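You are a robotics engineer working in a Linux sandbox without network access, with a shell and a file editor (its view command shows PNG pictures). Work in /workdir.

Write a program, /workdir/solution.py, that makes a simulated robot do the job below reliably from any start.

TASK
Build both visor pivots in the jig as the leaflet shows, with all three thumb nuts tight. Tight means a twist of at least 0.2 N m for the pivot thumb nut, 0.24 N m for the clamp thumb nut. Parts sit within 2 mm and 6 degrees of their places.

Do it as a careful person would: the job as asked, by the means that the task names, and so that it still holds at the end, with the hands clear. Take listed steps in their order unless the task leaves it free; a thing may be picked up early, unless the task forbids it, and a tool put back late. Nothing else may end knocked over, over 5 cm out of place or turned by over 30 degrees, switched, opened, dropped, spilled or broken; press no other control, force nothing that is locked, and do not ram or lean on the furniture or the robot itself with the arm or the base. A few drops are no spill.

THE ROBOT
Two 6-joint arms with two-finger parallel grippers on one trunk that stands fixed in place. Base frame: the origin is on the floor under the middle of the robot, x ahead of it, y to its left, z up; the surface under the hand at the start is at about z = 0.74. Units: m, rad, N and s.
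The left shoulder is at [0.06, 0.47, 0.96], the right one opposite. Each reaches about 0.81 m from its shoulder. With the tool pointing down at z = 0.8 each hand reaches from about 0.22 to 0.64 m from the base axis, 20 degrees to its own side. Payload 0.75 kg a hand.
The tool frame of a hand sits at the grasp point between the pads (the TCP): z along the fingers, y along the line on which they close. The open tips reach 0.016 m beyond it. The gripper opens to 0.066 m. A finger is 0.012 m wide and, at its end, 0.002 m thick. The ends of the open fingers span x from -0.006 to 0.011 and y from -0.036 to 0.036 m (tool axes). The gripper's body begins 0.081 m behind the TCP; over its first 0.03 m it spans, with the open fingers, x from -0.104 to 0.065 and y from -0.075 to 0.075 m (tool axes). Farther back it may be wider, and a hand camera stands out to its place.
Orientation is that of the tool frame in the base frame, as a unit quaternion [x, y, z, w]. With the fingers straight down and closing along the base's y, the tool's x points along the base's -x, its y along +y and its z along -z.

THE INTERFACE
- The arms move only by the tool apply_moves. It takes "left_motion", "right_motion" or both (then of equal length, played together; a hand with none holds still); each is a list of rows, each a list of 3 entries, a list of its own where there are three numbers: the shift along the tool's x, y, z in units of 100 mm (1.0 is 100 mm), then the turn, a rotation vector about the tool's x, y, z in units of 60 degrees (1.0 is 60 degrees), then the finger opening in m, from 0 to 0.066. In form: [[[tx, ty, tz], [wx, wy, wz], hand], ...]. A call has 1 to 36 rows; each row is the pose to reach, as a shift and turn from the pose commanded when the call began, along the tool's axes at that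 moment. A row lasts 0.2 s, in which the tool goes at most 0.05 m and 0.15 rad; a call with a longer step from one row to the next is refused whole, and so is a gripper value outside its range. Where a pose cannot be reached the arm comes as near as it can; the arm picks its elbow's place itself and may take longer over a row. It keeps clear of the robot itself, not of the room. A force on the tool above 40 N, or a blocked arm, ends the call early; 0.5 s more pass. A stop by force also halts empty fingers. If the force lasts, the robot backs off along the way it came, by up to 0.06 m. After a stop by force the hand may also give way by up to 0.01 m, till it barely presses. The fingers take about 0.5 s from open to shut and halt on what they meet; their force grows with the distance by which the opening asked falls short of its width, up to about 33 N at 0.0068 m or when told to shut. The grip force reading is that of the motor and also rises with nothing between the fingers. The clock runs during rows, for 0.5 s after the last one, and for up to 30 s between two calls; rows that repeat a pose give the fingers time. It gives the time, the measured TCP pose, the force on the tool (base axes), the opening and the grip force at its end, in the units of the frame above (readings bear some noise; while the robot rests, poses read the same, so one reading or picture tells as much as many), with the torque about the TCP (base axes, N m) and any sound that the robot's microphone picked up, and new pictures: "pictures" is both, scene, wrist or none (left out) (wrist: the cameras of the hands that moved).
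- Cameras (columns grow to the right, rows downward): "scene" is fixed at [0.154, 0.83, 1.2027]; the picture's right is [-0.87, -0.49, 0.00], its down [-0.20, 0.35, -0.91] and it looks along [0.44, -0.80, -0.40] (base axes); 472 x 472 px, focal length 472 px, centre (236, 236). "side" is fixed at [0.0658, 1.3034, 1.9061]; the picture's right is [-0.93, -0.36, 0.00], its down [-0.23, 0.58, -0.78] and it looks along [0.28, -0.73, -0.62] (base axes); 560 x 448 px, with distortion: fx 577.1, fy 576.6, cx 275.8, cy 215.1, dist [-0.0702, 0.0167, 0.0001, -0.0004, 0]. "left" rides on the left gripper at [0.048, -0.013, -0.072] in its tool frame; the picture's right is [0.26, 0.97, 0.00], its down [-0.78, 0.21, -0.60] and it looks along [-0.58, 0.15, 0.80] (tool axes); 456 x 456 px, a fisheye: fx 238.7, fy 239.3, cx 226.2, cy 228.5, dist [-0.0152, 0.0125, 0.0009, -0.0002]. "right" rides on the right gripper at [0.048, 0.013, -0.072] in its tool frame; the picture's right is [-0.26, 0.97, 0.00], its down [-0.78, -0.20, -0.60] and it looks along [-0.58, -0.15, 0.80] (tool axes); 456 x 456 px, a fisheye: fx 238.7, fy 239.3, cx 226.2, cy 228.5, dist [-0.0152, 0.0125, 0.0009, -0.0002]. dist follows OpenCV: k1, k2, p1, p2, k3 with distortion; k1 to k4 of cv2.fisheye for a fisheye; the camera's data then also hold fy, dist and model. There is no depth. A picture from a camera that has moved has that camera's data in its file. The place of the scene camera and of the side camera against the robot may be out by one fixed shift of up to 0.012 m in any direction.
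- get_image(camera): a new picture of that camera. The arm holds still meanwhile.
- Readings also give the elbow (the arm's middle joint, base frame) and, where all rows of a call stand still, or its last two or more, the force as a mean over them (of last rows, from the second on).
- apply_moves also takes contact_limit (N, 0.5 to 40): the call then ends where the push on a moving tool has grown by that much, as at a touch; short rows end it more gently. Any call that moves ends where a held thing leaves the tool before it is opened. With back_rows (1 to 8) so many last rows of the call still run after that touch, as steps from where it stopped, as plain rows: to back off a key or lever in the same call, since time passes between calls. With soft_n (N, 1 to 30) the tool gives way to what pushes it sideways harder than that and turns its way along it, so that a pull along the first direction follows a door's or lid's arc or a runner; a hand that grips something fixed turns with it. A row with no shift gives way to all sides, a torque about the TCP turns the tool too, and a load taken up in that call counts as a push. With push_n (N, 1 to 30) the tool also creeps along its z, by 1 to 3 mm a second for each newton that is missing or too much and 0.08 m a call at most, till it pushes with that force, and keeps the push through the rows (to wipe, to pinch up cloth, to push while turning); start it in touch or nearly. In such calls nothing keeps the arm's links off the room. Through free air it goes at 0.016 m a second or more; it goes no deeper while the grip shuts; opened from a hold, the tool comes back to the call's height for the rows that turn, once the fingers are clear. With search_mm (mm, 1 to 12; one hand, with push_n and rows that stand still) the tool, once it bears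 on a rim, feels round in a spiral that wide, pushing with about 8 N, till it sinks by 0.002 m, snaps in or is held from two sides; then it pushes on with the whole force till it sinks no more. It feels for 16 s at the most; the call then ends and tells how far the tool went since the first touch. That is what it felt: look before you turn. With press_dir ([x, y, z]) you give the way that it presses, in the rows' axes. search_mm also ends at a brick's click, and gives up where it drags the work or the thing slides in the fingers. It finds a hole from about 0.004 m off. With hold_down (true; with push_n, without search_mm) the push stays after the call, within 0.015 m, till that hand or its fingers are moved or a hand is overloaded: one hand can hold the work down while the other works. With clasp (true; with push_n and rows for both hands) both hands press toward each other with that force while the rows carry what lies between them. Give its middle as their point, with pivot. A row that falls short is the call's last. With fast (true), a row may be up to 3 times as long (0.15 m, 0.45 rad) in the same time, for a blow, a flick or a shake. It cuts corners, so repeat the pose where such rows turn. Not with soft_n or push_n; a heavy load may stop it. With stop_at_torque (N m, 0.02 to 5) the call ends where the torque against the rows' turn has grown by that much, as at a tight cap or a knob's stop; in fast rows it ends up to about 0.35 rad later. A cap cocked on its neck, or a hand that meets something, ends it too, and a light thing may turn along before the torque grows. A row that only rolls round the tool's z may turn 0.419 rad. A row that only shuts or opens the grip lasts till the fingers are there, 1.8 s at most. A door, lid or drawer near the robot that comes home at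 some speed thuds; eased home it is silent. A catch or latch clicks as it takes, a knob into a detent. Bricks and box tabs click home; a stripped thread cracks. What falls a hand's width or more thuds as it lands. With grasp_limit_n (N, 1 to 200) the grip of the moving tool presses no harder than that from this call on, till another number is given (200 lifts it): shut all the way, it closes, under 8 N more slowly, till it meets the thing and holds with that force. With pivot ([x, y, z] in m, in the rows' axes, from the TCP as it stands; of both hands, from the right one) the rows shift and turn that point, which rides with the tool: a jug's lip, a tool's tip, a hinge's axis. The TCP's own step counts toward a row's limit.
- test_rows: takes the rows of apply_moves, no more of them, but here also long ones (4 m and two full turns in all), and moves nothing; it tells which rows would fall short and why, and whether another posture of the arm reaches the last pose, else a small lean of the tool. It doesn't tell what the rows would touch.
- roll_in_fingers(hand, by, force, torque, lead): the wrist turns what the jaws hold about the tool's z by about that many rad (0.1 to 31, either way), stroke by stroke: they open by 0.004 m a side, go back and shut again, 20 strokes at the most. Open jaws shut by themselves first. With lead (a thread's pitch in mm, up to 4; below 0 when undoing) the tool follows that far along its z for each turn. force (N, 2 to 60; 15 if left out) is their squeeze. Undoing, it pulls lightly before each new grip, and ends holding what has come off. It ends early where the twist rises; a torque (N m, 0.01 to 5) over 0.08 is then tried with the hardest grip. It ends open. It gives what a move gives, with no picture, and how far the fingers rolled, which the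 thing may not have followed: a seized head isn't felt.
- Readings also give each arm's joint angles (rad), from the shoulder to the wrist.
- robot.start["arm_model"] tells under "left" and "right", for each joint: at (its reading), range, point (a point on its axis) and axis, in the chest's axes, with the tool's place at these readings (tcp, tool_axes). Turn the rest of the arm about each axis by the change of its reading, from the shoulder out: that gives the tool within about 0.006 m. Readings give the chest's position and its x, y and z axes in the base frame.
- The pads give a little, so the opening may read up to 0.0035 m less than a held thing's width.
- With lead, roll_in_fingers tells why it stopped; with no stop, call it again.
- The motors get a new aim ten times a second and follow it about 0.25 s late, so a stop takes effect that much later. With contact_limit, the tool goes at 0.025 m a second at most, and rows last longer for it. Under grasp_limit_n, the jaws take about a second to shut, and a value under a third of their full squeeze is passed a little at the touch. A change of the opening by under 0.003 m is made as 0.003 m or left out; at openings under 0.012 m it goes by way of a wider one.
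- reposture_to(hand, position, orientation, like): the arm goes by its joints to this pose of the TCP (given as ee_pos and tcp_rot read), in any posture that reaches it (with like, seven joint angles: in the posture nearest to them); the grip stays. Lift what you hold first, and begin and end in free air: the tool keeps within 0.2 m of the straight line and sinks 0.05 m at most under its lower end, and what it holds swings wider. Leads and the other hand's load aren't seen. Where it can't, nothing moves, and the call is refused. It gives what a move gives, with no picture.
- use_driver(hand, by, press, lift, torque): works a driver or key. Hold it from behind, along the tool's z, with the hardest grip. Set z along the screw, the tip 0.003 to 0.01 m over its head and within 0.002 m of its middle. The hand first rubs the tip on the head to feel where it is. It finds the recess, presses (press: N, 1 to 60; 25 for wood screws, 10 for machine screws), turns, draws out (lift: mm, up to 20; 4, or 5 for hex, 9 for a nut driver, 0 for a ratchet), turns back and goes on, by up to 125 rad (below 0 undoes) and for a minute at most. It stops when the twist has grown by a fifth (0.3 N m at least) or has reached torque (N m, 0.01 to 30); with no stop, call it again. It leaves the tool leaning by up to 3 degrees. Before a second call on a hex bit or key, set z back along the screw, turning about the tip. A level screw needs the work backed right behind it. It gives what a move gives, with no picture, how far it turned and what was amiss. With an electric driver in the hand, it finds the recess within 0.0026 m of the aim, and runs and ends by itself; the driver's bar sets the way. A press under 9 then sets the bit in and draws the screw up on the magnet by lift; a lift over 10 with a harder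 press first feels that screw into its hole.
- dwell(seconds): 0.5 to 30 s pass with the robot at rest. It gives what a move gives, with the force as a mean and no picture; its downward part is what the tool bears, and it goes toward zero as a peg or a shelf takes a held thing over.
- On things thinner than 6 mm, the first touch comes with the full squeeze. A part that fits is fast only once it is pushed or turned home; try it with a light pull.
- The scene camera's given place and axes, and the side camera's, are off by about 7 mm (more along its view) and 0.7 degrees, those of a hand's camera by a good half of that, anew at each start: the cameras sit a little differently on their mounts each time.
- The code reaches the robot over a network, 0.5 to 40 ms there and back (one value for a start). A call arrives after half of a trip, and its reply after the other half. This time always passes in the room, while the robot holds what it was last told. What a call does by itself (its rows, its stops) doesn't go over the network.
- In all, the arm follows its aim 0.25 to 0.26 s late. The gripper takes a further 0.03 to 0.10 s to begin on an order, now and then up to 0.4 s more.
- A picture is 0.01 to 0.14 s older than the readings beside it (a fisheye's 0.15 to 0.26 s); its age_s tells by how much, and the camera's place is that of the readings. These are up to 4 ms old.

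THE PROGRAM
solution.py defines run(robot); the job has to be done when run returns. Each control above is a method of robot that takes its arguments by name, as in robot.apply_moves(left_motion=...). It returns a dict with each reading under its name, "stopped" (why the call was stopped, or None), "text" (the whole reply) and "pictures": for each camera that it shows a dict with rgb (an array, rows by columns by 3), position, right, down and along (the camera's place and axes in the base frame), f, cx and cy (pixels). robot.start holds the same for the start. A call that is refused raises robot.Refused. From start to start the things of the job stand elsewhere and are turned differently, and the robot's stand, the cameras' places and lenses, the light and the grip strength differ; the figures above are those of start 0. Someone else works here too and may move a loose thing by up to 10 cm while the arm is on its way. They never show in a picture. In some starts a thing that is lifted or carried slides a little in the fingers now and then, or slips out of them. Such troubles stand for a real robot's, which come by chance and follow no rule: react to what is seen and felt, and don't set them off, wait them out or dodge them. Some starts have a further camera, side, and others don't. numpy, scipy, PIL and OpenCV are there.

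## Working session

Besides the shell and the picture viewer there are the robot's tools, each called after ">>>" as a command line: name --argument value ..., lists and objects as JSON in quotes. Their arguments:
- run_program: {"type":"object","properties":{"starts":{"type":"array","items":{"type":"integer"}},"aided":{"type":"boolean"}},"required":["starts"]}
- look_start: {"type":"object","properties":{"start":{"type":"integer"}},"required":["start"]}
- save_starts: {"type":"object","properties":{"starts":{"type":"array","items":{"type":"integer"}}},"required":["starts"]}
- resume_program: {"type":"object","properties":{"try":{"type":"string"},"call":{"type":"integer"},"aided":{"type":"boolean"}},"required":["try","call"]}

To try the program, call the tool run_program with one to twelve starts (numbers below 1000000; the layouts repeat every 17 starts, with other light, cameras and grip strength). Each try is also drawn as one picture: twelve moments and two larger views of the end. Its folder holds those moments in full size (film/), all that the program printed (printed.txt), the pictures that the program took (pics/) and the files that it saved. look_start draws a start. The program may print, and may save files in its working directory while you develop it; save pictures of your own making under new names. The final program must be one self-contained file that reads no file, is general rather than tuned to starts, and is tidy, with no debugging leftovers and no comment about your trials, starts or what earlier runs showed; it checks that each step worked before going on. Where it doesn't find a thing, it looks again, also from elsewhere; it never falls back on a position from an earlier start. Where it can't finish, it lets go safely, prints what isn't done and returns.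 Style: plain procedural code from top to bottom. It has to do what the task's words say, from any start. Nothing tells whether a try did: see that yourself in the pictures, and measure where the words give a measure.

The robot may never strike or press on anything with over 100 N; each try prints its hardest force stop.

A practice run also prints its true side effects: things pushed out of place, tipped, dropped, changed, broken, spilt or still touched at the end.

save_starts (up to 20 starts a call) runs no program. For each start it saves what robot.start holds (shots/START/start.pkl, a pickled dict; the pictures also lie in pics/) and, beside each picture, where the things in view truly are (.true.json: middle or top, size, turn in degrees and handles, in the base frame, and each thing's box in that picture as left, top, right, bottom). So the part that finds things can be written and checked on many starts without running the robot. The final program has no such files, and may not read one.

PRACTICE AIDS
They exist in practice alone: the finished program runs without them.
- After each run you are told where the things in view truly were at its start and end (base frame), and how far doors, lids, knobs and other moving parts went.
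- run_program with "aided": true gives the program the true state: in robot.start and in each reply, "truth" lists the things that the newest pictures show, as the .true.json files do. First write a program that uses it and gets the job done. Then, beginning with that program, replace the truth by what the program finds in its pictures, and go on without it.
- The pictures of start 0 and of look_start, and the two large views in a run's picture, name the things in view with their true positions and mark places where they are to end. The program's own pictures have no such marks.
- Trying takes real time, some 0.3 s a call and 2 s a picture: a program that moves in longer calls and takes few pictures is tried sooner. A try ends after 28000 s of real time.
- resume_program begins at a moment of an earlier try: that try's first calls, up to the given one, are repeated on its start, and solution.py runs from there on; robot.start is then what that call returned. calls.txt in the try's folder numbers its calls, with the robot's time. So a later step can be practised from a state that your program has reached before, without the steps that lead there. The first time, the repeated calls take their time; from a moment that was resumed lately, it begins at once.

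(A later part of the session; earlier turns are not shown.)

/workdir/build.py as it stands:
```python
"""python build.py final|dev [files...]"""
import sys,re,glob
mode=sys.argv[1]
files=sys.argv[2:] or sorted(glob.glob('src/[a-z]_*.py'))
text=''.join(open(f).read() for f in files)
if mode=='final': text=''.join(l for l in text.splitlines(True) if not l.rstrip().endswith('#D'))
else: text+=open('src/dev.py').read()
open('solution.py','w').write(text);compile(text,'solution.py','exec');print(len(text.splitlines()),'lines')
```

```bash
cd /workdir && cat src/d_find.py; ls w runs
```

```text
# ---------------------------------------------------------------- the table from above

BOARDS_APART = 610.0
HUES = dict(catch=31, pawl=63, clamp=85, cover=-147, buffer=-117)      # degrees, as colours_of measures them


def grid_of(cell):
    """The places of the cells of a map of the table: rows along x, columns along y."""
    return np.stack(np.meshgrid(np.arange(150, 740, cell), np.arange(-650, 750, cell), indexing='ij'), -1)


def from_above(views, points, feature):
    """The mean over all views of a feature of the table as it looks from above, the steepest views counting most."""
    total, weight = 0, 0.02
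    for view in views:
        C = camera(prepare(view))
        white = np.percentile([other['rgb'][100:300:4, 130:330:4] for other in views if other['hand'] == view['hand']],
                              60, axis=(0, 1, 2))
        pixels = project(view, apply(inv(C), points))
        steep = (((C[2, 3] - points[..., 2]) / norm(points - C[:3, 3]) - 0.45) / 0.45).clip(0, 1)
        seen = (cv2.erode(is_free(view, pixels).astype(np.uint8), np.ones((7, 7))) * steep ** 3)[..., None]
        total = total + feature(sample(view['sharp'], pixels) * np.float32(150 / white)) * seen.astype(np.float32)
        weight = weight + seen
    return (total / weight).astype(np.float32)


def colours_of(image):
    """Lightness, redness and yellowness against the table."""
    red, green, blue = np.moveaxis(np.log((image + 6) / 156), -1, 0)
    return (red + green + blue) / 3, red - green, (red + green - 2 * blue) * 0.578


def outline_match(kind, grain, cell, yaw=0.0):
    """How well the edges of a shape's top match a grain image from above, for each place of its origin."""
    rows = SHAPES[kind]['edges']
    rows = rows[(rows[:, 11] > 0.5) & (abs(rows[:, 2] - SHAPES[kind]['height']) < 0.1)]
    places, along = (apply(turn(z=yaw), rows[:, k:k + 3]) for k in (0, 3))
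    half = int(abs(places[:, :2]).max() / cell) + 2
    kernel = np.zeros((2 * half + 1, 2 * half + 1, 2), np.float32)
    wanted = np.c_[along[:, 0] ** 2 - along[:, 1] ** 2, -2 * along[:, 0] * along[:, 1]]
    np.add.at(kernel, tuple(np.round(places[:, :2] / cell + half).astype(int).T), wanted * rows[:, 12:13])
    return sum(cv2.filter2D(grain[..., k], -1, kernel[..., k], borderType=cv2.BORDER_CONSTANT)
               for k in (0, 1)) / rows[:, 12].sum()


def area_match(kind, image, cell, yaw, rim):
    """By how much an image from above is higher inside a shape than on a rim round it, for each place of its middle."""
    half = int((SHAPES[kind]['size'] + rim) / cell) + 2
    corners = apply(turn(z=yaw), SHAPES[kind]['corners'] - SHAPES[kind]['middle'])[:, 1::-1] / cell + half
    inside = np.zeros((2 * half + 1,) * 2, np.uint8)
    cv2.fillConvexPoly(inside, cv2.convexHull(np.round(corners * 16).astype(np.int32)), 1, shift=4)
    around = cv2.dilate(inside, np.ones((3, 3)), iterations=round(rim / cell)) - inside
    return cv2.filter2D(image, -1, inside / inside.sum() - around / around.sum(), borderType=cv2.BORDER_CONSTANT)


def fixture_map(views):
    """The table from above: the grain of its edges, and how yellow its pale surfaces are."""
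    def feature(image):
        _, red, yellow = colours_of(image)
        return np.dstack([edge_grain(image), (yellow / 0.08).clip(-1, 1) * (np.hypot(red, yellow) < 0.3)])

    points = np.insert(grid_of(2.5), 2, TABLE + 10, axis=-1)
    return cv2.GaussianBlur(from_above(views, points, feature), (0, 0), 1.5)


def best_place(kind, image, yaws, yellower, middle, leeway):
    """The pose, within leeway of middle, in which a board or the jig best matches a fixture map."""
    points = grid_of(2.5)
    scores = np.array([outline_match(kind, image, 2.5, yaw) + yellower * area_match(kind, image[..., 2], 2.5, yaw, 25)
                       for yaw in yaws])
    k, i, j = np.unravel_index(np.where((abs(points - middle) < leeway).all(-1), scores, -9).argmax(), scores.shape)
    return flat(*points[i, j], TABLE, yaws[k])


def find_fixtures(views):
    """Rough poses of the jig and of the two boards to either side of it: the left board and the jig are bluer than
    the table, the right board is yellower. Also finds the table's front edge."""
    image, slants = fixture_map(views), np.radians(np.arange(-24, 25, 3))
    left = best_place('board', image, slants, -1, (450, 360), (120, 200))
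    right = best_place('board', image, slants, 1, left[:2, 3] - (0, BOARDS_APART), 80)
    middle = (left + right)[:2, 3] / 2
    xs, ys = grid_of(2.5)[:, 0, 0], grid_of(2.5)[0, :, 1]
    across = np.percentile(-image[:, abs(ys - middle[1]) < 300, 0], 40, axis=1)
    state['front'] = xs[np.where(abs(middle[0] - xs - 197) < 42, across, -9).argmax()]
    jig = best_place('jig', image, np.radians(np.arange(0, 180, 3)), -0.7, middle, (190, 170))
    return dict(left=left, right=right, jig=jig)


def find_parts(views):
    """Rough poses of all parts that are still to be fitted: by their colours, and wheels and pivot nuts by their
    rims and dark holes or, where they lean, by edges that run all ways."""
    def feature(image):
        light, red, yellow = colours_of(image)
        vivid, grain = np.hypot(red, yellow), cv2.blur(edge_grain(image), (2, 2))
        maps = [(vivid > 0.45) * (abs(wrap(np.arctan2(yellow, red) - np.radians(hue))) < 0.2) for hue in HUES.values()]
        maps.append(((-light - 0.35) / 0.3).clip(0, 1) * (vivid < 0.35))
        grey = cv2.blur(np.float32((vivid < 0.3) & (light > -1)), (15, 15)) ** 2
        all_ways = (cv2.blur(norm(grain), (21, 21)) - norm(cv2.blur(grain, (21, 21)))) * ~on_jig
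        radius = norm(np.mgrid[-14:15, -14:15].T) * cell
        for kind, hole, share in (('wheel', 6.35, 0), ('nut', 3.4, 0.6)):
            inside, disc = radius < hole - 0.5, (radius > hole + 1.5) & (radius < SHAPES[kind]['size'] - 2)
            darker = (cv2.filter2D(light, -1, disc / disc.sum() - inside / inside.sum()) / 0.6).clip(0, 1)
            match = outline_match(kind, grain, cell) + 0.6 * darker
            maps.append((cv2.dilate(match, np.ones((5, 5))) + share * all_ways) * grey)
        return np.dstack(maps).astype(np.float32)

    cell, things, parts = 1.25, state['things'], []
    x, y = np.moveaxis(grid_of(cell), -1, 0)
    on_jig = (abs(apply(inv(things['jig']), np.dstack([x, y, x * 0]))[..., :2]) < (135, 55)).all(-1)
    points = np.dstack([x, y, TABLE + 12 + 20 * on_jig])
    zone = (abs(x - state['front'] - 195) < 187) & (y < things['left'][1, 3] + 150) & (y > things['right'][1, 3] - 260)
    maps = cv2.GaussianBlur(from_above(views, points, feature), (0, 0), 1) * zone[..., None]
    for kind, image in zip(list(HUES) + ['plate', 'wheel', 'nut'], np.moveaxis(maps, -1, 0)):
        yaws = [0] if SHAPES[kind].get('round') else np.radians(np.arange(0, 360 if kind == 'plate' else 180, 12))
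        grey = kind in ('wheel', 'nut')
        scores = np.array([image if grey else area_match(kind, image, cell, yaw, 8) for yaw in yaws])
        known = [(other, things['jig'] @ T) for other, T in state['built']] + [(p['kind'], p['pose']) for p in parts]
        for other, T in known:
            if other == kind or grey and other in ('wheel', 'clamp'):
                scores *= norm((points - apply(T, SHAPES[other]['middle']))[..., :2]) > SHAPES[other]['size'] / 2 + 12
        for part in state['mistaken']:
            scores *= 1 - 0.4 * (part['kind'] == kind) * (norm((points - middle_of(part))[..., :2]) < 20)
        for _ in range(sum(job[0] == kind for job in STEPS[len(state['built']):])):
            k, i, j = np.unravel_index(scores.argmax(), scores.shape)
            note('found', kind, points[i, j], round(float(scores.max()), 2))  #D
            if scores[k, i, j] > 0.1:
                pose = flat(*points[i, j] - [0, 0, 8], yaws[k]) @ shift(*-SHAPES[kind]['middle'][:2])
                parts.append(dict(kind=kind, pose=pose, flat=False))
            scores *= norm(points - points[i, j]) > min(2 * SHAPES[kind]['size'], 50)
        note('  next', kind, round(float(scores.max()), 2))  #D
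    return parts


# ---------------------------------------------------------------- calibration

def find_mount(hand, views):
    """Sets the camera's place on the hand by the fingertips, which stand still in all its views."""
    mean = np.mean([view['rgb'] for view in views], 0).astype(np.float32)
    view = dict(views[0], q=None, sharp=mean, grain=edge_grain(mean), free=np.ones(mean.shape[:2], bool))
    line = range(-16, 17, 4)
    starts = slide('fingers', [shift(x, y, z) for x in line for y in line for z in line], view, 6, blur=2, level=False)[:12]
    result = max((fit('fingers', start, [view], [8, 8, 8, 0.004, 0.004, 0.004], prior=np.eye(4), reaches=(5, 3, 2, 2))
                  for _, start in starts), key=lambda r: r['score'])
    note('mount', hand, unstep(result['pose']) * [1, 1, 1, 1e3, 1e3, 1e3], round(result['score'], 2))  #D
    if result['score'] < 0.6:
        raise Trouble('the %s camera does not show the fingertips' % hand)
    arms[hand]['mount'] = inv(result['pose']) @ arms[hand]['mount']


def sighting(name, view, result):
    """A fitted pose as a measurement between camera and thing, weighted with the arm's own scatter."""
    U = inv(result['pose']) @ camera(view)
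    carry = np.block([[U[:3, :3], np.cross(U[:3, 3], U[:3, :3].T).T], [np.zeros((3, 3)), U[:3, :3]]])
    scatter = carry @ np.diag([0.35] * 3 + [0.0015] * 3) ** 2 @ carry.T
    firmness = result['information'] @ np.linalg.inv(np.eye(6) + scatter @ result['information'])
    values, vectors = np.linalg.eigh((firmness + firmness.T) / 2)
    return dict(name=name, hand=view['hand'], q=view['q'], U=U, weight=(vectors * np.sqrt(values.clip(0))).T)


def adjust(sightings, things):
    """Finds the errors of both arms, and the poses of things that lie flat, that explain all sightings."""
    names = list(things)
    usual = np.tile([0.04] * 6 + [0.5] * 3 + [0.005] * 3, 2)

    def placed(x):
        return {name: things[name] @ flat(d[0], d[1], 0, d[2]) for name, d in zip(names, x[24:].reshape(-1, 3))}

    def misses(x, poses, s):
        errors = x[12 * HANDS.index(s['hand']):][:12]
        C = forward(s['hand'], s['q'] + errors[:6]) @ mount(s['hand'], errors)
        return s['weight'] @ pose_gap(s['U'] @ inv(C) @ poses[s['name']], np.eye(4))

    x = np.r_[arms['left']['errors'], arms['right']['errors'], np.zeros(3 * len(names))]
    scale = np.r_[usual, [50, 50, 0.2] * len(names)]
    for tolerance in (30, 8, 4, 3):
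        trials = [x + 1e-4 * d for d in np.diag(scale)]
        poses, moved = placed(x), [placed(t) for t in trials]
        H, g = np.eye(len(x)), x / scale
        for s in sightings:
            used = np.r_[12 * HANDS.index(s['hand']) + np.arange(12), 24 + 3 * names.index(s['name']) + np.arange(3)]
            r = misses(x, poses, s)
            J = np.transpose([misses(trials[k], moved[k], s) - r for k in used]) / 1e-4
            s['miss'] = norm(r)
            trust = 1 / (1 + (s['miss'] / tolerance) ** 2)
            H[np.ix_(used, used)] += trust * J.T @ J
            g[used] += trust * J.T @ r
        x = x - scale * np.linalg.solve(H, g)
    arms['left']['errors'], arms['right']['errors'] = x[:12], x[12:24]
    things.update(placed(x))


def sight(name, kind, T, view, radius):
    """Looks for a large thing in one view, up to radius pixels from where it is expected."""
    rows = visible_edges(kind, T, prepare(view))
    if is_free(view, in_picture(rows, view, inv(camera(view)) @ T)[0]).mean() < 0.45 \
            or norm(camera(view)[:3, 3] - T[:3, 3]) > 340:
        return []
    starts = [T]
    if radius:
        starts = [T @ turn(z=a) for a in np.array([-1, 0, 1]) * radius / 600]
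        T = slide(kind, starts, view, radius, blur=1 + radius / 18, level=False)[0][1]
        starts = [T @ shift(x, 0, z) for x in (-radius / 3, 0, radius / 3) for z in (-radius / 4, 0, radius / 4)]
        starts = [pose for _, pose in slide(kind, starts, view, 6, blur=2, level=False)[:4]]
    results = [fit(kind, start, [view], [12, 12, 12, 0.05, 0.05, 0.05], reaches=(5, 3, 2, 1.5)[0 if radius else 1:])
               for start in starts]
    result = max(results, key=lambda r: r['score'])
    return [dict(sighting(name, view, result), score=result['score'])] if result['score'] > 0.3 else []


def calibrate(views, things):
    """Learns the arms' and cameras' errors from views of the jig and the boards, and corrects their poses."""
    for radius in (36, 10, 0):
        sightings = [s for view in views for name, T in things.items()
                     for s in sight(name, 'jig' if name == 'jig' else 'board', T, view, radius)]
        adjust(sightings, things)
    note('calibration', len(sightings), np.array([s['miss'] for s in sightings]))  #D
    for hand in HANDS:  #D
        note(hand, arms[hand]['errors'] * np.repeat([1e3, 1e3, 1, 1e3], 3))  #D
    return sightings
runs:
002_start0
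003_start0
003_start1
004_start16
004_start6
005_start16
006_start16
007_start0
007_start1
008_start19
008_start20
008_start21
008_start22
008_start24
008_start25
008_start26
008_start27
008_start29
008_start30
008_start31
008_start32
009_start1
009_start22
010_start1
010_start22
011_start1
012_start1
012_start22
013_start1
013_start22
014_start1
015_start1
016_start1
017_start34
017_start35
017_start36
017_start37
017_start39
017_start40

w:
_snap.py
a.png
an1.py
an2.py
b.png
ba1.py
base.py
cal1.py
cam.py
data.py
dbg.py
dims1.py
dims2.py
dims3.py
dims4.py
dims5.py
dims6.py
dims7.py
edge0.py
fing.pkl
jigfit.pkl
kin.py
leaf.py
lint.py
look.py
mont.py
o1.txt
o2.txt
platefit.pkl
resume.py
runs
show.py
sr.py
src_v1
src_v2
src_v3
t_b.py
t_cal.py
t_col.py
t_cover.py
t_crop.py
t_drift.py
t_exam.py
t_find.py
t_fing.py
t_fing2.py
t_floor.py
t_full.py
t_grey.py
t_lag.py
t_land.py
t_log.py
t_moves.py
t_ov.py
t_part.py
t_peck.py
t_plan.py
t_res.py
t_side.py
t_stair.py
t_top.py
t_truth.py
t_work.py
t_z.py
t_zoom.py
tab.py
w
x_data.py
x_ins.py
x_nut.py
x_pull.py
x_stair.py
z2.py
z3.py
z4.py
zoom.py
```

```bash
cd /workdir && cat w/dbg.py w/resume.py; grep -E "=====|MISHAP" runs/017_start35/dbg.txt; ls runs/017_start35 | head -20; ls -la runs/017_start35/
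```

```text
import sys,re
r=sys.argv[1];a=int(sys.argv[2]) if len(sys.argv)>2 else 0;b=int(sys.argv[3]) if len(sys.argv)>3 else 99999
skip=sys.argv[4] if len(sys.argv)>4 else 'found|next|again|arrive|risen'
pend='';last=0
for l in open('/workdir/runs/%s/dbg.txt'%r):
    m=re.match(r'\[(\d+) (\d+)s\] *(.*)',l)
    if not m: 
        if a<=last<=b: print(l.rstrip()[:150])
        continue
    c=last=int(m[1]);t=re.sub(r'\s+',' ',m[3]).replace('[ ','[').replace(' ]',']').replace('-0. ','0 ').replace('. ',' ').replace('.]',']')
    if not a<=c<=b or re.match(skip,t): continue
    if t.startswith(('in hand','work')) and 'full' not in skip:
        v=[float(x) for x in re.search(r'\[(.*?)\]',t)[1].split()];rest=t.split(']')[1].split()
        big=max(map(abs,v[:3]))>1.0 or max(map(abs,v[3:]))>25 or float(rest[0])<0.55
        pend+=' {%s%s %s}'%(t[0],'['+' '.join('%g'%x for x in v[:3])+' | '+' '.join('%.0f'%x for x in v[3:])+']' if big else '',rest[0][1:]);continue
    if t.startswith('peck'):
        p=re.findall(r'\[(.*?)\]',t);t='p%s aim[%s] miss[%s] tilt[%s] Fz%s'%(t.split()[1],p[0],p[1],' '.join('%.0f'%float(x) for x in p[2].split()[:2]),p[3].split()[2])
    if t.startswith('> '): t=t[:110]
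    print(('%d %ss '%(c,m[2]) if t.startswith(('=','MIS','exam','lay','pull')) else '%d '%c)+t+pend);pend=''
"""python w/resume.py RUN extra.py : builds a solution.py that restores arms/state from a run and then runs extra's run()"""
import sys,pickle,base64,glob,subprocess
D=pickle.load(open(f'runs/{sys.argv[1]}/log.pkl','rb'))
snap=D['snaps'][int(sys.argv[3])] if len(sys.argv)>3 else pickle.dumps((D['arms'],D['state']))
import os
if os.environ.get('CAL'):
    a,s=pickle.loads(snap);er,th,fr=pickle.load(open(f'runs/{sys.argv[1]}/cal.pkl','rb'))
    for h in er:a[h].update(er[h])
    s['things'].update(left=th['left'],right=th['right']);snap=pickle.dumps((a,s))
open('w/_snap.py','w').write('''
import pickle, base64
def restore(robot):
    a, s = pickle.loads(base64.b64decode(%r))
    arms.update(a); state.update(s); state.update(robot=robot, reply=robot.start)
    for h in HANDS: arms[h]['command'] = None
''' % base64.b64encode(snap)+open(sys.argv[2]).read())
subprocess.run(['python','build.py','dev']+sorted(glob.glob('src/[a-z]_*.py'))+['w/_snap.py'])
[41 108s] ===== ('plate', 0)
[120 301s] ===== ('plate', 1)
[136 333s] ===== ('clamp', 0)
[140 345s] MISHAP the clamp is not where it seemed to be
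[164 391s] ===== ('clamp', 0)
[275 580s] ===== ('pawl', 0)
[298 631s] ===== ('pawl', 1)
[315 668s] ===== ('buffer', 0)
[333 705s] ===== ('buffer', 1)
[351 745s] ===== ('catch', 0)
[370 787s] ===== ('catch', 1)
[385 820s] ===== ('wheel', 0)
[410 877s] ===== ('wheel', 1)
[437 924s] ===== ('cover', 0)
[476 1030s] MISHAP the cover does not go onto its pin
[505 1095s] ===== ('cover', 0)
[529 1160s] ===== ('cover', 1)
[548 1208s] ===== ('nut', 0)
[581 1291s] MISHAP there is no way to take the nut
[604 1343s] ===== ('nut', 0)
[631 1426s] MISHAP the nut does not go onto its pin
[657 1480s] ===== ('nut', 0)
[744 1665s] ===== ('nut', 1)
calls.txt
dbg.txt
film
film.png
log.pkl
pics
printed.txt
solution.py
total 107808
drwxr-xr-x  4 agent agent      4096 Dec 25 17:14 .
drwxr-xr-x 41 agent agent      4096 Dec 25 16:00 ..
-rw-r--r--  1 agent agent     22554 Jan  1  1970 calls.txt
-rw-r--r--  1 agent agent     62811 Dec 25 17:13 dbg.txt
drwxr-xr-x  2 agent agent      4096 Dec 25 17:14 film
-rw-r--r--  1 agent agent   1067285 Jan  1  1970 film.png
-rw-r--r--  1 agent agent 109086062 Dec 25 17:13 log.pkl
drwxr-xr-x  2 agent agent     32768 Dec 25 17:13 pics
-rw-r--r--  1 agent agent       223 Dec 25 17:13 printed.txt
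-rw-r--r--  1 agent agent     88401 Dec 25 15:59 solution.py
```

```bash
cd /workdir && grep -hE "peck" runs/017_start*/dbg.txt | wc -l; for r in 35 36 40; do echo == $r; grep -E "=====|MISHAP|peck" runs/017_start$r/dbg.txt | awk '/=====/{if(n!="")print name, t, n; name=$4 $5; t=$2; n=0} /peck/{n++} /MISHAP/{print "   ", $0} END{print name,t,n}'; done
```

```text
307
== 35
('plate',0) 108s] 5
('plate',1) 301s] 2
    [140 345s] MISHAP the clamp is not where it seemed to be
('clamp',0) 333s] 0
('clamp',0) 391s] 1
('pawl',0) 580s] 5
('pawl',1) 631s] 3
('buffer',0) 668s] 2
('buffer',1) 705s] 1
('catch',0) 745s] 4
('catch',1) 787s] 2
('wheel',0) 820s] 8
('wheel',1) 877s] 2
    [476 1030s] MISHAP the cover does not go onto its pin
('cover',0) 924s] 16
('cover',0) 1095s] 5
('cover',1) 1160s] 4
    [581 1291s] MISHAP there is no way to take the nut
('nut',0) 1208s] 0
    [631 1426s] MISHAP the nut does not go onto its pin
('nut',0) 1343s] 14
('nut',0) 1480s] 10
('nut',1) 1665s] 6
== 36
    [53 168s] MISHAP the plate slipped out of the fingers
('plate',0) 126s] 0
('plate',0) 214s] 5
('plate',1) 265s] 1
('clamp',0) 331s] 1
('pawl',0) 560s] 1
('pawl',1) 592s] 9
    [336 739s] MISHAP the buffer does not go onto its pin
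('buffer',0) 674s] 14
    [385 865s] MISHAP the buffer does not go onto its pin
('buffer',0) 791s] 14
('buffer',0) 921s] 14
    [481 1099s] MISHAP the buffer does not go onto its pin
('buffer',1) 1012s] 14
    [531 1229s] MISHAP the buffer does not go onto its pin
('buffer',1) 1155s] 14
== 40
('plate',0) 113s] 2
('plate',1) 232s] 2
('clamp',0) 267s] 1
('pawl',0) 469s] 8
    [279 612s] MISHAP the pawl does not go onto its pin
('pawl',1) 548s] 14
    [330 735s] MISHAP the pawl does not go onto its pin
('pawl',1) 665s] 14
    [381 859s] MISHAP the pawl does not go onto its pin
('pawl',1) 788s] 14
```

```bash
cd /workdir && python w/dbg.py 017_start35 275 560 | cut -c1-170
```

```text
275 placed clamp [-0.2 -0.2 -0.2 2.4 -3.8 -0] 0.73 {w .69}
275 TRUE clamp 0 [0 0 0.5 0 0 -95] 0
275 580s ===== ('pawl', 0)
279 591s examine pawl [451.8 363.2 748 -72.7 0] [747.8 3] True 0.76
281 take left pawl [1.1 1 0 0 0 -2.7] 0.84
288 hover [1.4 1.2 17.1 -5.6 16.2 -1.9] {i .79} {i .74} {w .7}
289 p7.6 aim[0 0] miss[2.7 1 -0.1] tilt[-0 -0] Fz12.2 {i .75} {w .69}
290 p7.6 aim[0 0] miss[1.1 0 0.1] tilt[2 5] Fz10 {i .74} {w .7}
291 p7.6 aim[-0.2 0] miss[1 -0.8 0.1] tilt[1 -4] Fz9.7 {i .77} {w .69}
292 p7.6 aim[-0.2 0] miss[-0.5 0 -0.5] tilt[-2 -6] Fz5 {i .77} {w[0.9 -0.5 -2.7 | -1 -1 -2] .7}
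293 p7.6 aim[0.2 0.6] miss[0.6 0 -3.8] tilt[-1 -4] Fz3.6 {i .78} {w[-0.6 0 2.5 | 1 2 1] .69}
294 home [0.3 0.5 0.4 0.5 -2.1 0] F [3.3 -7.6 12.2]
298 placed pawl [0.4 0 0.4 -0.6 5.9 -1.4] 0.82 {w .77}
298 TRUE pawl 0 [0.5 -0.8 0.5 0 0 0] 0
298 placed pawl [0.4 0 0.4 -0.6 5.9 -1.4] 0.82
298 TRUE pawl 0 [0.5 -0.8 0.5 0 0 0] 0
298 631s ===== ('pawl', 1)
301 640s examine pawl [438.1 -366.3 748 -94.1 0] [747.6 0.4] True 0.83
302 take right pawl [0.5 0.1 0 0.1 -0.1 -14.6] 0.82
307 hover [0.8 -0.3 23.4 0.4 -3.1 -11.1] {i[-2.1 0.4 0.2 | -0 16 8] .74} {i .72} {w .78}
308 p7.6 aim[0 0] miss[1.4 0.4 -0.6] tilt[-2 -5] Fz9 {i .72} {w .79}
309 p7.6 aim[0 0] miss[2.1 -0.4 -0.6] tilt[-2 -4] Fz8.4 {i .78} {w .78}
310 p7.6 aim[0 0] miss[-0.4 -0.1 -3.7] tilt[-9 8] Fz3 {i .79} {w .75}
311 home [-0.6 0.5 -0.4 -10.7 8.5 -5.4] F [-9.1 -6.9 6.6]
315 placed pawl [0.3 0.3 1.5 4.6 1.9 -13] 0.84 {w .75}
315 TRUE pawl 1 [0 -0.2 0.5 0 0 -1] 0
315 placed pawl [0.3 0.3 1.5 4.6 1.9 -13] 0.84
315 TRUE pawl 1 [0 -0.2 0.5 0 0 -1] 0
315 668s ===== ('buffer', 0)
319 680s examine buffer [286.3 338.4 740 0 0] [740.4 3.7] True 0.84
320 take left buffer [-0.1 0.2 0 0 0 -0] 0.9
326 hover [1.6 0.4 23.4 2 -17.6 1577.7] {i[1.7 0 0.1 | -0 0 -0] .62} {i .58} {w[0 -0.8 1.1 | -1 2 6] .74}
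327 p7.6 aim[0 0] miss[0.9 0.2 -0.3] tilt[7 -1] Fz5.3 {i .6} {w .74}
328 p7.6 aim[-0.2 0] miss[0.3 -0.6 -2.8] tilt[16 -14] Fz3.4 {i .63} {w .73}
329 home [0.4 -0.5 0.9 14.2 -14.3 1571.3] F [-5.3 11.1 6.5]
333 placed buffer [0 -0.2 0.4 5.2 -1.7 -0] 0.69 {w .69}
333 TRUE buffer 0 [0.8 -1.2 0.5 0 0 160] 0
333 placed pawl [0.3 0.2 0.1 -1.7 0.2 -49.7] 0.83
333 TRUE pawl 0 [1.4 -1 0.5 0 0 -3] 0
333 705s ===== ('buffer', 1)
337 721s examine buffer [550.8 -420.1 748 0 0] [749.5 1.1] True 0.87
338 take right buffer [0.2 0.2 0 0 0 -0] 0.81
345 hover [1.8 -0.6 19.5 9.8 -15.9 1569.8] {i[1.2 -0.5 0.1 | 1 -1 -0] .73} {i .84} {w[-0.4 2.2 -1.7 | 2 -2 1] .72}
346 p7.6 aim[0 0] miss[0.2 0.6 -2.7] tilt[21 -20] Fz3.6 {i .81} {w .72}
347 home [0.4 1.2 1.9 17.9 -23.6 1572.9] F [2.4 2.6 8.9]
351 placed buffer [-0.2 -0.3 1.2 7.3 -2.3 -0] 0.84 {w[-0.1 -0.5 1.8 | -1 2 0] .76}
351 TRUE buffer 1 [-1.1 0.1 0.5 0 0 56] 0
351 placed pawl [0.2 0.2 0.4 4.3 1.2 0.1] 0.87
351 TRUE pawl 1 [0 0.1 0.5 0 0 0] 0
351 745s ===== ('catch', 0)
354 754s examine catch [493.1 171.7 748 96.6 0] [748.6 1] True 0.8
355 take left catch [0.1 -0.4 0 -0.2 0 -1.2] 0.74
361 hover [0.3 0.4 20.1 9.5 9.5 -6.3] {i[-1.5 -0.4 0.4 | -1 10 4] .67} {i .74} {w .73}
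362 p7.6 aim[0 0] miss[0.1 1 -0.8] tilt[4 8] Fz8.7 {i .71} {w[-0.6 0.1 1.3 | -1 0 0] .75}
363 p7.6 aim[0 -0.2] miss[0.5 -1.2 -0.6] tilt[-0 4] Fz8.4 {i .69} {w .74}
364 p7.6 aim[-0.2 -0.2] miss[0 -0.9 -0.9] tilt[-1 21] Fz5.7 {i[-0.3 -0.1 0.2 | 1 26 -0] .72} {w .76}
365 p7.6 aim[-0.2 0] miss[-0.8 -0.5 -3.8] tilt[-1 1] Fz3.2 {i .72} {w .74}
366 home [-1.1 -0.6 -0.7 -1.3 -0.2 0.1] F [-3.6 4.6 8.4]
370 placed catch [0 -0.4 0.8 -9.6 -0.9 0.6] 0.76 {w .69}
370 TRUE catch 0 [0.2 -1.1 0.5 0 0 0] 0
370 placed pawl [0.2 -0.1 0.6 9.4 5.5 -46] 0.76
370 TRUE pawl 0 [0.9 -0.2 0.5 0 0 -3] 0
370 787s ===== ('catch', 1)
373 796s examine catch [305.4 -195.7 740 -102.1 0] [739.7 0.5] True 0.82
374 take right catch [1.7 0.3 0 0.1 -0.1 -8.8] 0.73
378 hover [0.4 -1 22.7 -0.5 3.2 -9.7] {i[-1.8 0.2 0.1 | 0 -4 12] .73} {i .77} {w[-0.9 0 -1.8 | 2 -2 -4] .69}
379 p7.6 aim[0 0] miss[2.7 -2.7 1.4] tilt[-2 -11] Fz9.3 {i .77} {w[0.8 -0.6 1.7 | -1 -4 3] .68}
380 p7.6 aim[0 0] miss[-0.1 -1 -3.3] tilt[-5 -4] Fz2.6 {i .76} {w .68}
381 home [0.1 -0.7 1.3 -6.7 -6.2 -3.2] F [-2.8 -2.3 6.6]
385 placed catch [-0.2 0.2 0.2 2.2 -19.8 -5.3] 0.74 {w .72}
385 TRUE catch 1 [-0.3 -0.2 0.5 0 0 0] 0
385 placed pawl [-0.2 0 -0.1 4.5 -9.6 5.6] 0.8
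385 TRUE pawl 1 [0 0.3 0.5 0 0 1] 0
385 820s ===== ('wheel', 0)
389 832s examine wheel [289.9 154.4 740 0 0] [739.8 1] True 0.7
390 take left wheel [-1 0.6 0 0 0 0] 0.58
397 hover [1 -2 41.2 -17.5 -11.1 -3141.2] {i[1.8 0.2 0 | -0 -2 -0] .58} {i .59} {w[1.1 -0.2 -0.3 | 1 0 0] .74}
398 p28.8 aim[0 0] miss[2.8 -0.8 -6.1] tilt[-5 8] Fz1.7 {i .56} {w[0 0.3 1.1 | 1 0 0] .73}
399 p9.1 aim[0 0] miss[2.1 0 -0.3] tilt[33 -0] Fz9.1 {i[0.3 -0.1 -0.2 | 0 -22 -0] .52} {w .7}
400 p9.1 aim[0 0] miss[2.9 -1 0.2] tilt[21 13] Fz8.2 {i .56} {w .63}
401 p9.1 aim[0 0] miss[1.7 -1.7 0.7] tilt[-2 8] Fz7.3 {i[-0.2 -0.1 0.5 | 2 -3 -0] .51} {w .7}
402 p9.1 aim[0 0] miss[0.8 -0.6 -0.3] tilt[5 -0] Fz5.8 {i .55} {w .7}
403 p9.1 aim[-0.2 0.2] miss[1 0 -1.2] tilt[-8 -2] Fz3.9 {i[-0.2 -0.1 0.2 | 1 6 -0] .54} {w .69}
404 p9.1 aim[-0.4 0] miss[0.6 -0.2 -1.5] tilt[13 -0] Fz3.4 {i .55} {w .67}
405 p9.1 aim[-0.4 0.2] miss[1.3 -0.1 -2.2] tilt[-3 -6] Fz2.4 {i .58} {w .65}
406 home [0.9 -0.1 1.6 -7 -3 -3140.7] F [-1.6 0.8 9.9]
410 placed wheel [0 -0.1 -0.2 1.1 1.7 -0] 0.59 {w .69}
410 TRUE wheel 0 [0.6 -0.4 0.5 0 0 -54] 0
410 placed pawl [0.3 -0.1 0.8 15.1 0.3 -49.3] 0.89
410 TRUE pawl 0 [1.4 -1 0.5 0 0 -3] 0
410 877s ===== ('wheel', 1)
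413 886s examine wheel [323.1 -274.2 748 90 0] [748.3 2] True 0.67
414 take right wheel [-0.6 -0.4 0 0 0 0] 0.56
421 hover [-1.2 -1.3 42.3 -5.6 -30.3 5.2] {i[0.5 -0.5 0 | 0 -6 0] .54} {i[0.2 0.1 0.1 | -0 -27 0] .53} {w .76}
422 p28.8 aim[0 0] miss[-0.4 -2 -6.7] tilt[-14 4] Fz2.3 {i .58} {w .74}
423 p9.1 aim[0 0] miss[0.6 -0.7 -5.1] tilt[-11 -13] Fz2.1 {i .57} {w[0.1 0.2 -1.2 | 0 1 -0] .72}
424 home [0.6 -0.6 0.3 -13.2 -12 0.8] F [-4.9 -5.1 6.9]
428 placed wheel [-0.1 -0.1 0.2 -0.4 -4.6 -0] 0.57 {w .71}
428 TRUE wheel 1 [0.1 0.5 0.5 0 0 -33] 0
428 placed pawl [-0.2 -0.2 0.4 0.9 -3 65.4] 0.85
428 TRUE pawl 1 [-0.4 -0.6 0.5 0 0 3] 0
437 placed pawl [0 -0.2 1.1 -4.1 0.7 -30.3] 0.76 {w .7} {w .72}
437 TRUE pawl 1 [0 -0.4 0.5 0 0 -2] 0
437 924s ===== ('cover', 0)
441 939s examine cover [578.2 378 746.8 -82.8 11.9] [748.1 11.9] False 0.74
441 939s lay aside left cover grip [8 0 18.6 0 0] to [502.5 311.2 767.6 -90 0]
442 take left cover [-0.7 0.6 0.3 0.2 -1.1 6.2] 0.75
454 965s examine cover [500.8 332.7 748 -90.2 0] [749.1 0.5] True 0.84 {i[2.1 0.4 0.9 | -4 -24 1] .67}
456 take left cover [0.5 0.5 0 0 0.2 -0.2] 0.81
460 hover [-2.7 1.5 29 8.3 -13.2 -2] {i[0.3 0 1.5 | -0 9 -5] .71} {i[-0.1 -0.3 -1.2 | 8 -9 -11] .56} {w .71}
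461 p19.0 aim[0 0] miss[-0.3 0.6 2.9] tilt[8 3] Fz7.8 {i[-0.6 0.3 -0.8 | 6 2 -4] .5} {w .72}
462 p19.0 aim[0.2 -0.2] miss[1.8 -0.1 -3.2] tilt[-3 21] Fz1.9 {i[-0.8 -0.1 -1.2 | -3 24 11] .86} {w .73}
463 p6.0 aim[0 0] miss[-2.6 1.8 17.1] tilt[5 -50] Fz15.5 {i[0.5 0 0.2 | -4 -67 -0] .86} {w .72}
464 p6.0 aim[0 0] miss[-4 2.7 16.2] tilt[14 -36] Fz15.8 {i[0.4 0 0.2 | -0 -60 -0] .84} {w .68}
465 p6.0 aim[0 0] miss[-4.4 3.4 17] tilt[8 -52] Fz16.4 {i[0.5 0 0.2 | -4 -71 0] .77} {w .69}
466 p6.0 aim[0 0] miss[-7.3 2.1 15.5] tilt[12 -46] Fz12.8 {i[0.4 -0.1 0.3 | 2 -80 2] .78} {w[1.4 0.3 0.9 | 2 -3 3] .69}
467 p6.0 aim[0 0] miss[-6.2 2.9 12.9] tilt[10 18] Fz15.9 {i .81} {w .66}
468 p6.0 aim[0 0] miss[-6.3 5.1 12.9] tilt[10 11] Fz17.7 {i .78} {w .64}
469 p6.0 aim[0 0] miss[-5.7 4.5 12.7] tilt[13 14] Fz13.8 {i .76} {w .63}
470 p6.0 aim[0 0] miss[-4.5 2.4 12.8] tilt[13 20] Fz15.8 {i .77} {w .66}
471 p6.0 aim[0 0] miss[-4.8 2.8 12.5] tilt[8 22] Fz17.7 {i .76} {w .67}
472 p6.0 aim[0 0] miss[-5.7 2.1 12.9] tilt[11 15] Fz17.5 {i .76} {w .66}
473 p6.0 aim[0 0] miss[-5.5 2.8 13.1] tilt[12 11] Fz15.1 {i .74} {w .65}
474 p6.0 aim[0 0] miss[-6.5 3.1 12.8] tilt[8 19] Fz15.7 {i .74} {w .66}
475 p6.0 aim[0 0] miss[-5.9 3.5 13.1] tilt[11 12] Fz14.8 {i .73} {w .65}
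476 p6.0 aim[0 0] miss[-6.4 3.4 12.7] tilt[7 22] Fz14.8 {i .75} {w .65}
476 1030s MISHAP the cover does not go onto its pin
505 jig at [385 -47.5 740 152.2 0]
505 1095s ===== ('cover', 0) {w[0.9 1.8 0.4 | 2 0 -1] .7}
509 1118s examine cover [387 78.2 740 -15 0] [740.8 0.8] True 0.85
511 take left cover [0.8 0.8 0 0.2 0 -8] 0.74
519 hover [-0.6 1.2 31.8 6.2 -5.4 3.8] {i .6} {i .88} {w[0.8 -1.6 -0.6 | -3 2 -3] .68}
520 p19.0 aim[0 0] miss[-0.8 0 1.4] tilt[1 -0] Fz6.8 {i .86} {w .68}
521 p19.0 aim[0.4 0] miss[1 -0.1 -1.4] tilt[-0 -3] Fz2.9 {i .84} {w .69}
522 p19.0 aim[0 0.2] miss[0.4 -0.4 -3.2] tilt[-1 -1] Fz2.8 {i .85} {w .65}
523 p6.0 aim[0 0] miss[2.2 -0.3 -2.2] tilt[3 -13] Fz2.7 {i .83} {w[-1.7 -0.2 -0.4 | -2 -1 2] .64}
524 p6.0 aim[0 0.6] miss[0.4 0.3 -3] tilt[-6 -20] Fz3.2 {i .84} {w[1.1 0.2 0.7 | 1 -1 2] .67}
525 home [0.2 0.2 1.8 -7.1 -22.6 7.4] F [-2.4 4.1 5.8]
529 placed cover [0.4 0.2 1.5 3.4 -2.5 10.5] 0.82 {w[-0.3 0.3 -0.2 | 0 1 -1] .44}
529 TRUE cover 0 [-0.4 -0.4 0.7 0 0 0] 0
529 1160s ===== ('cover', 1)
533 1175s examine cover [514.8 -284.2 748 -92.6 0] [749 0.3] True 0.9
535 take right cover [-0.1 -0.1 0.1 0.2 -0.1 1] 0.85
539 hover [-2.1 0.4 35.2 -3.4 14.4 -9.2] {i[0.1 0.2 2.2 | 3 -0 7] .9} {i[-3.1 0 -0.7 | -5 22 -4] .86} {w[0.9 -0.4 -1.1 | 1 -6 6] .8}
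540 p19.0 aim[0 0] miss[0.5 2.2 1.8] tilt[3 -1] Fz12.1 {i .85} {w .78}
541 p19.0 aim[0 0] miss[0.4 -1.1 -5.5] tilt[-6 2] Fz2.7 {i .87} {w .77}
542 p6.0 aim[0 0] miss[0.5 -1.1 -1.8] tilt[-1 -2] Fz3 {i .84} {w .73}
543 p6.0 aim[0 0.2] miss[-0.3 -1.1 -4] tilt[-2 0] Fz3.5 {i .83} {w .72}
544 home [0.2 -0.6 1.7 -3.6 -2.6 1.5] F [-1.1 0.2 6.1]
548 placed cover [0.8 -0.5 2 4.8 -10.6 1.9] 0.84 {w[1.7 0.3 -0.4 | -1 -0 -2] .41}
548 TRUE cover 1 [0.5 0 0.7 0 0 0] 0
548 1208s ===== ('nut', 0)
553 1225s examine nut [580.8 126.4 742.1 -178.8 10] [737.4 10] False 0.75
553 1225s lay aside left nut grip [1.5 -5.5 19.4 -75 7.5] to [520 165.7 768.4 -75 7.5]
556 take left nut [0.8 0.7 0.1 0 0 0] 0.55
```

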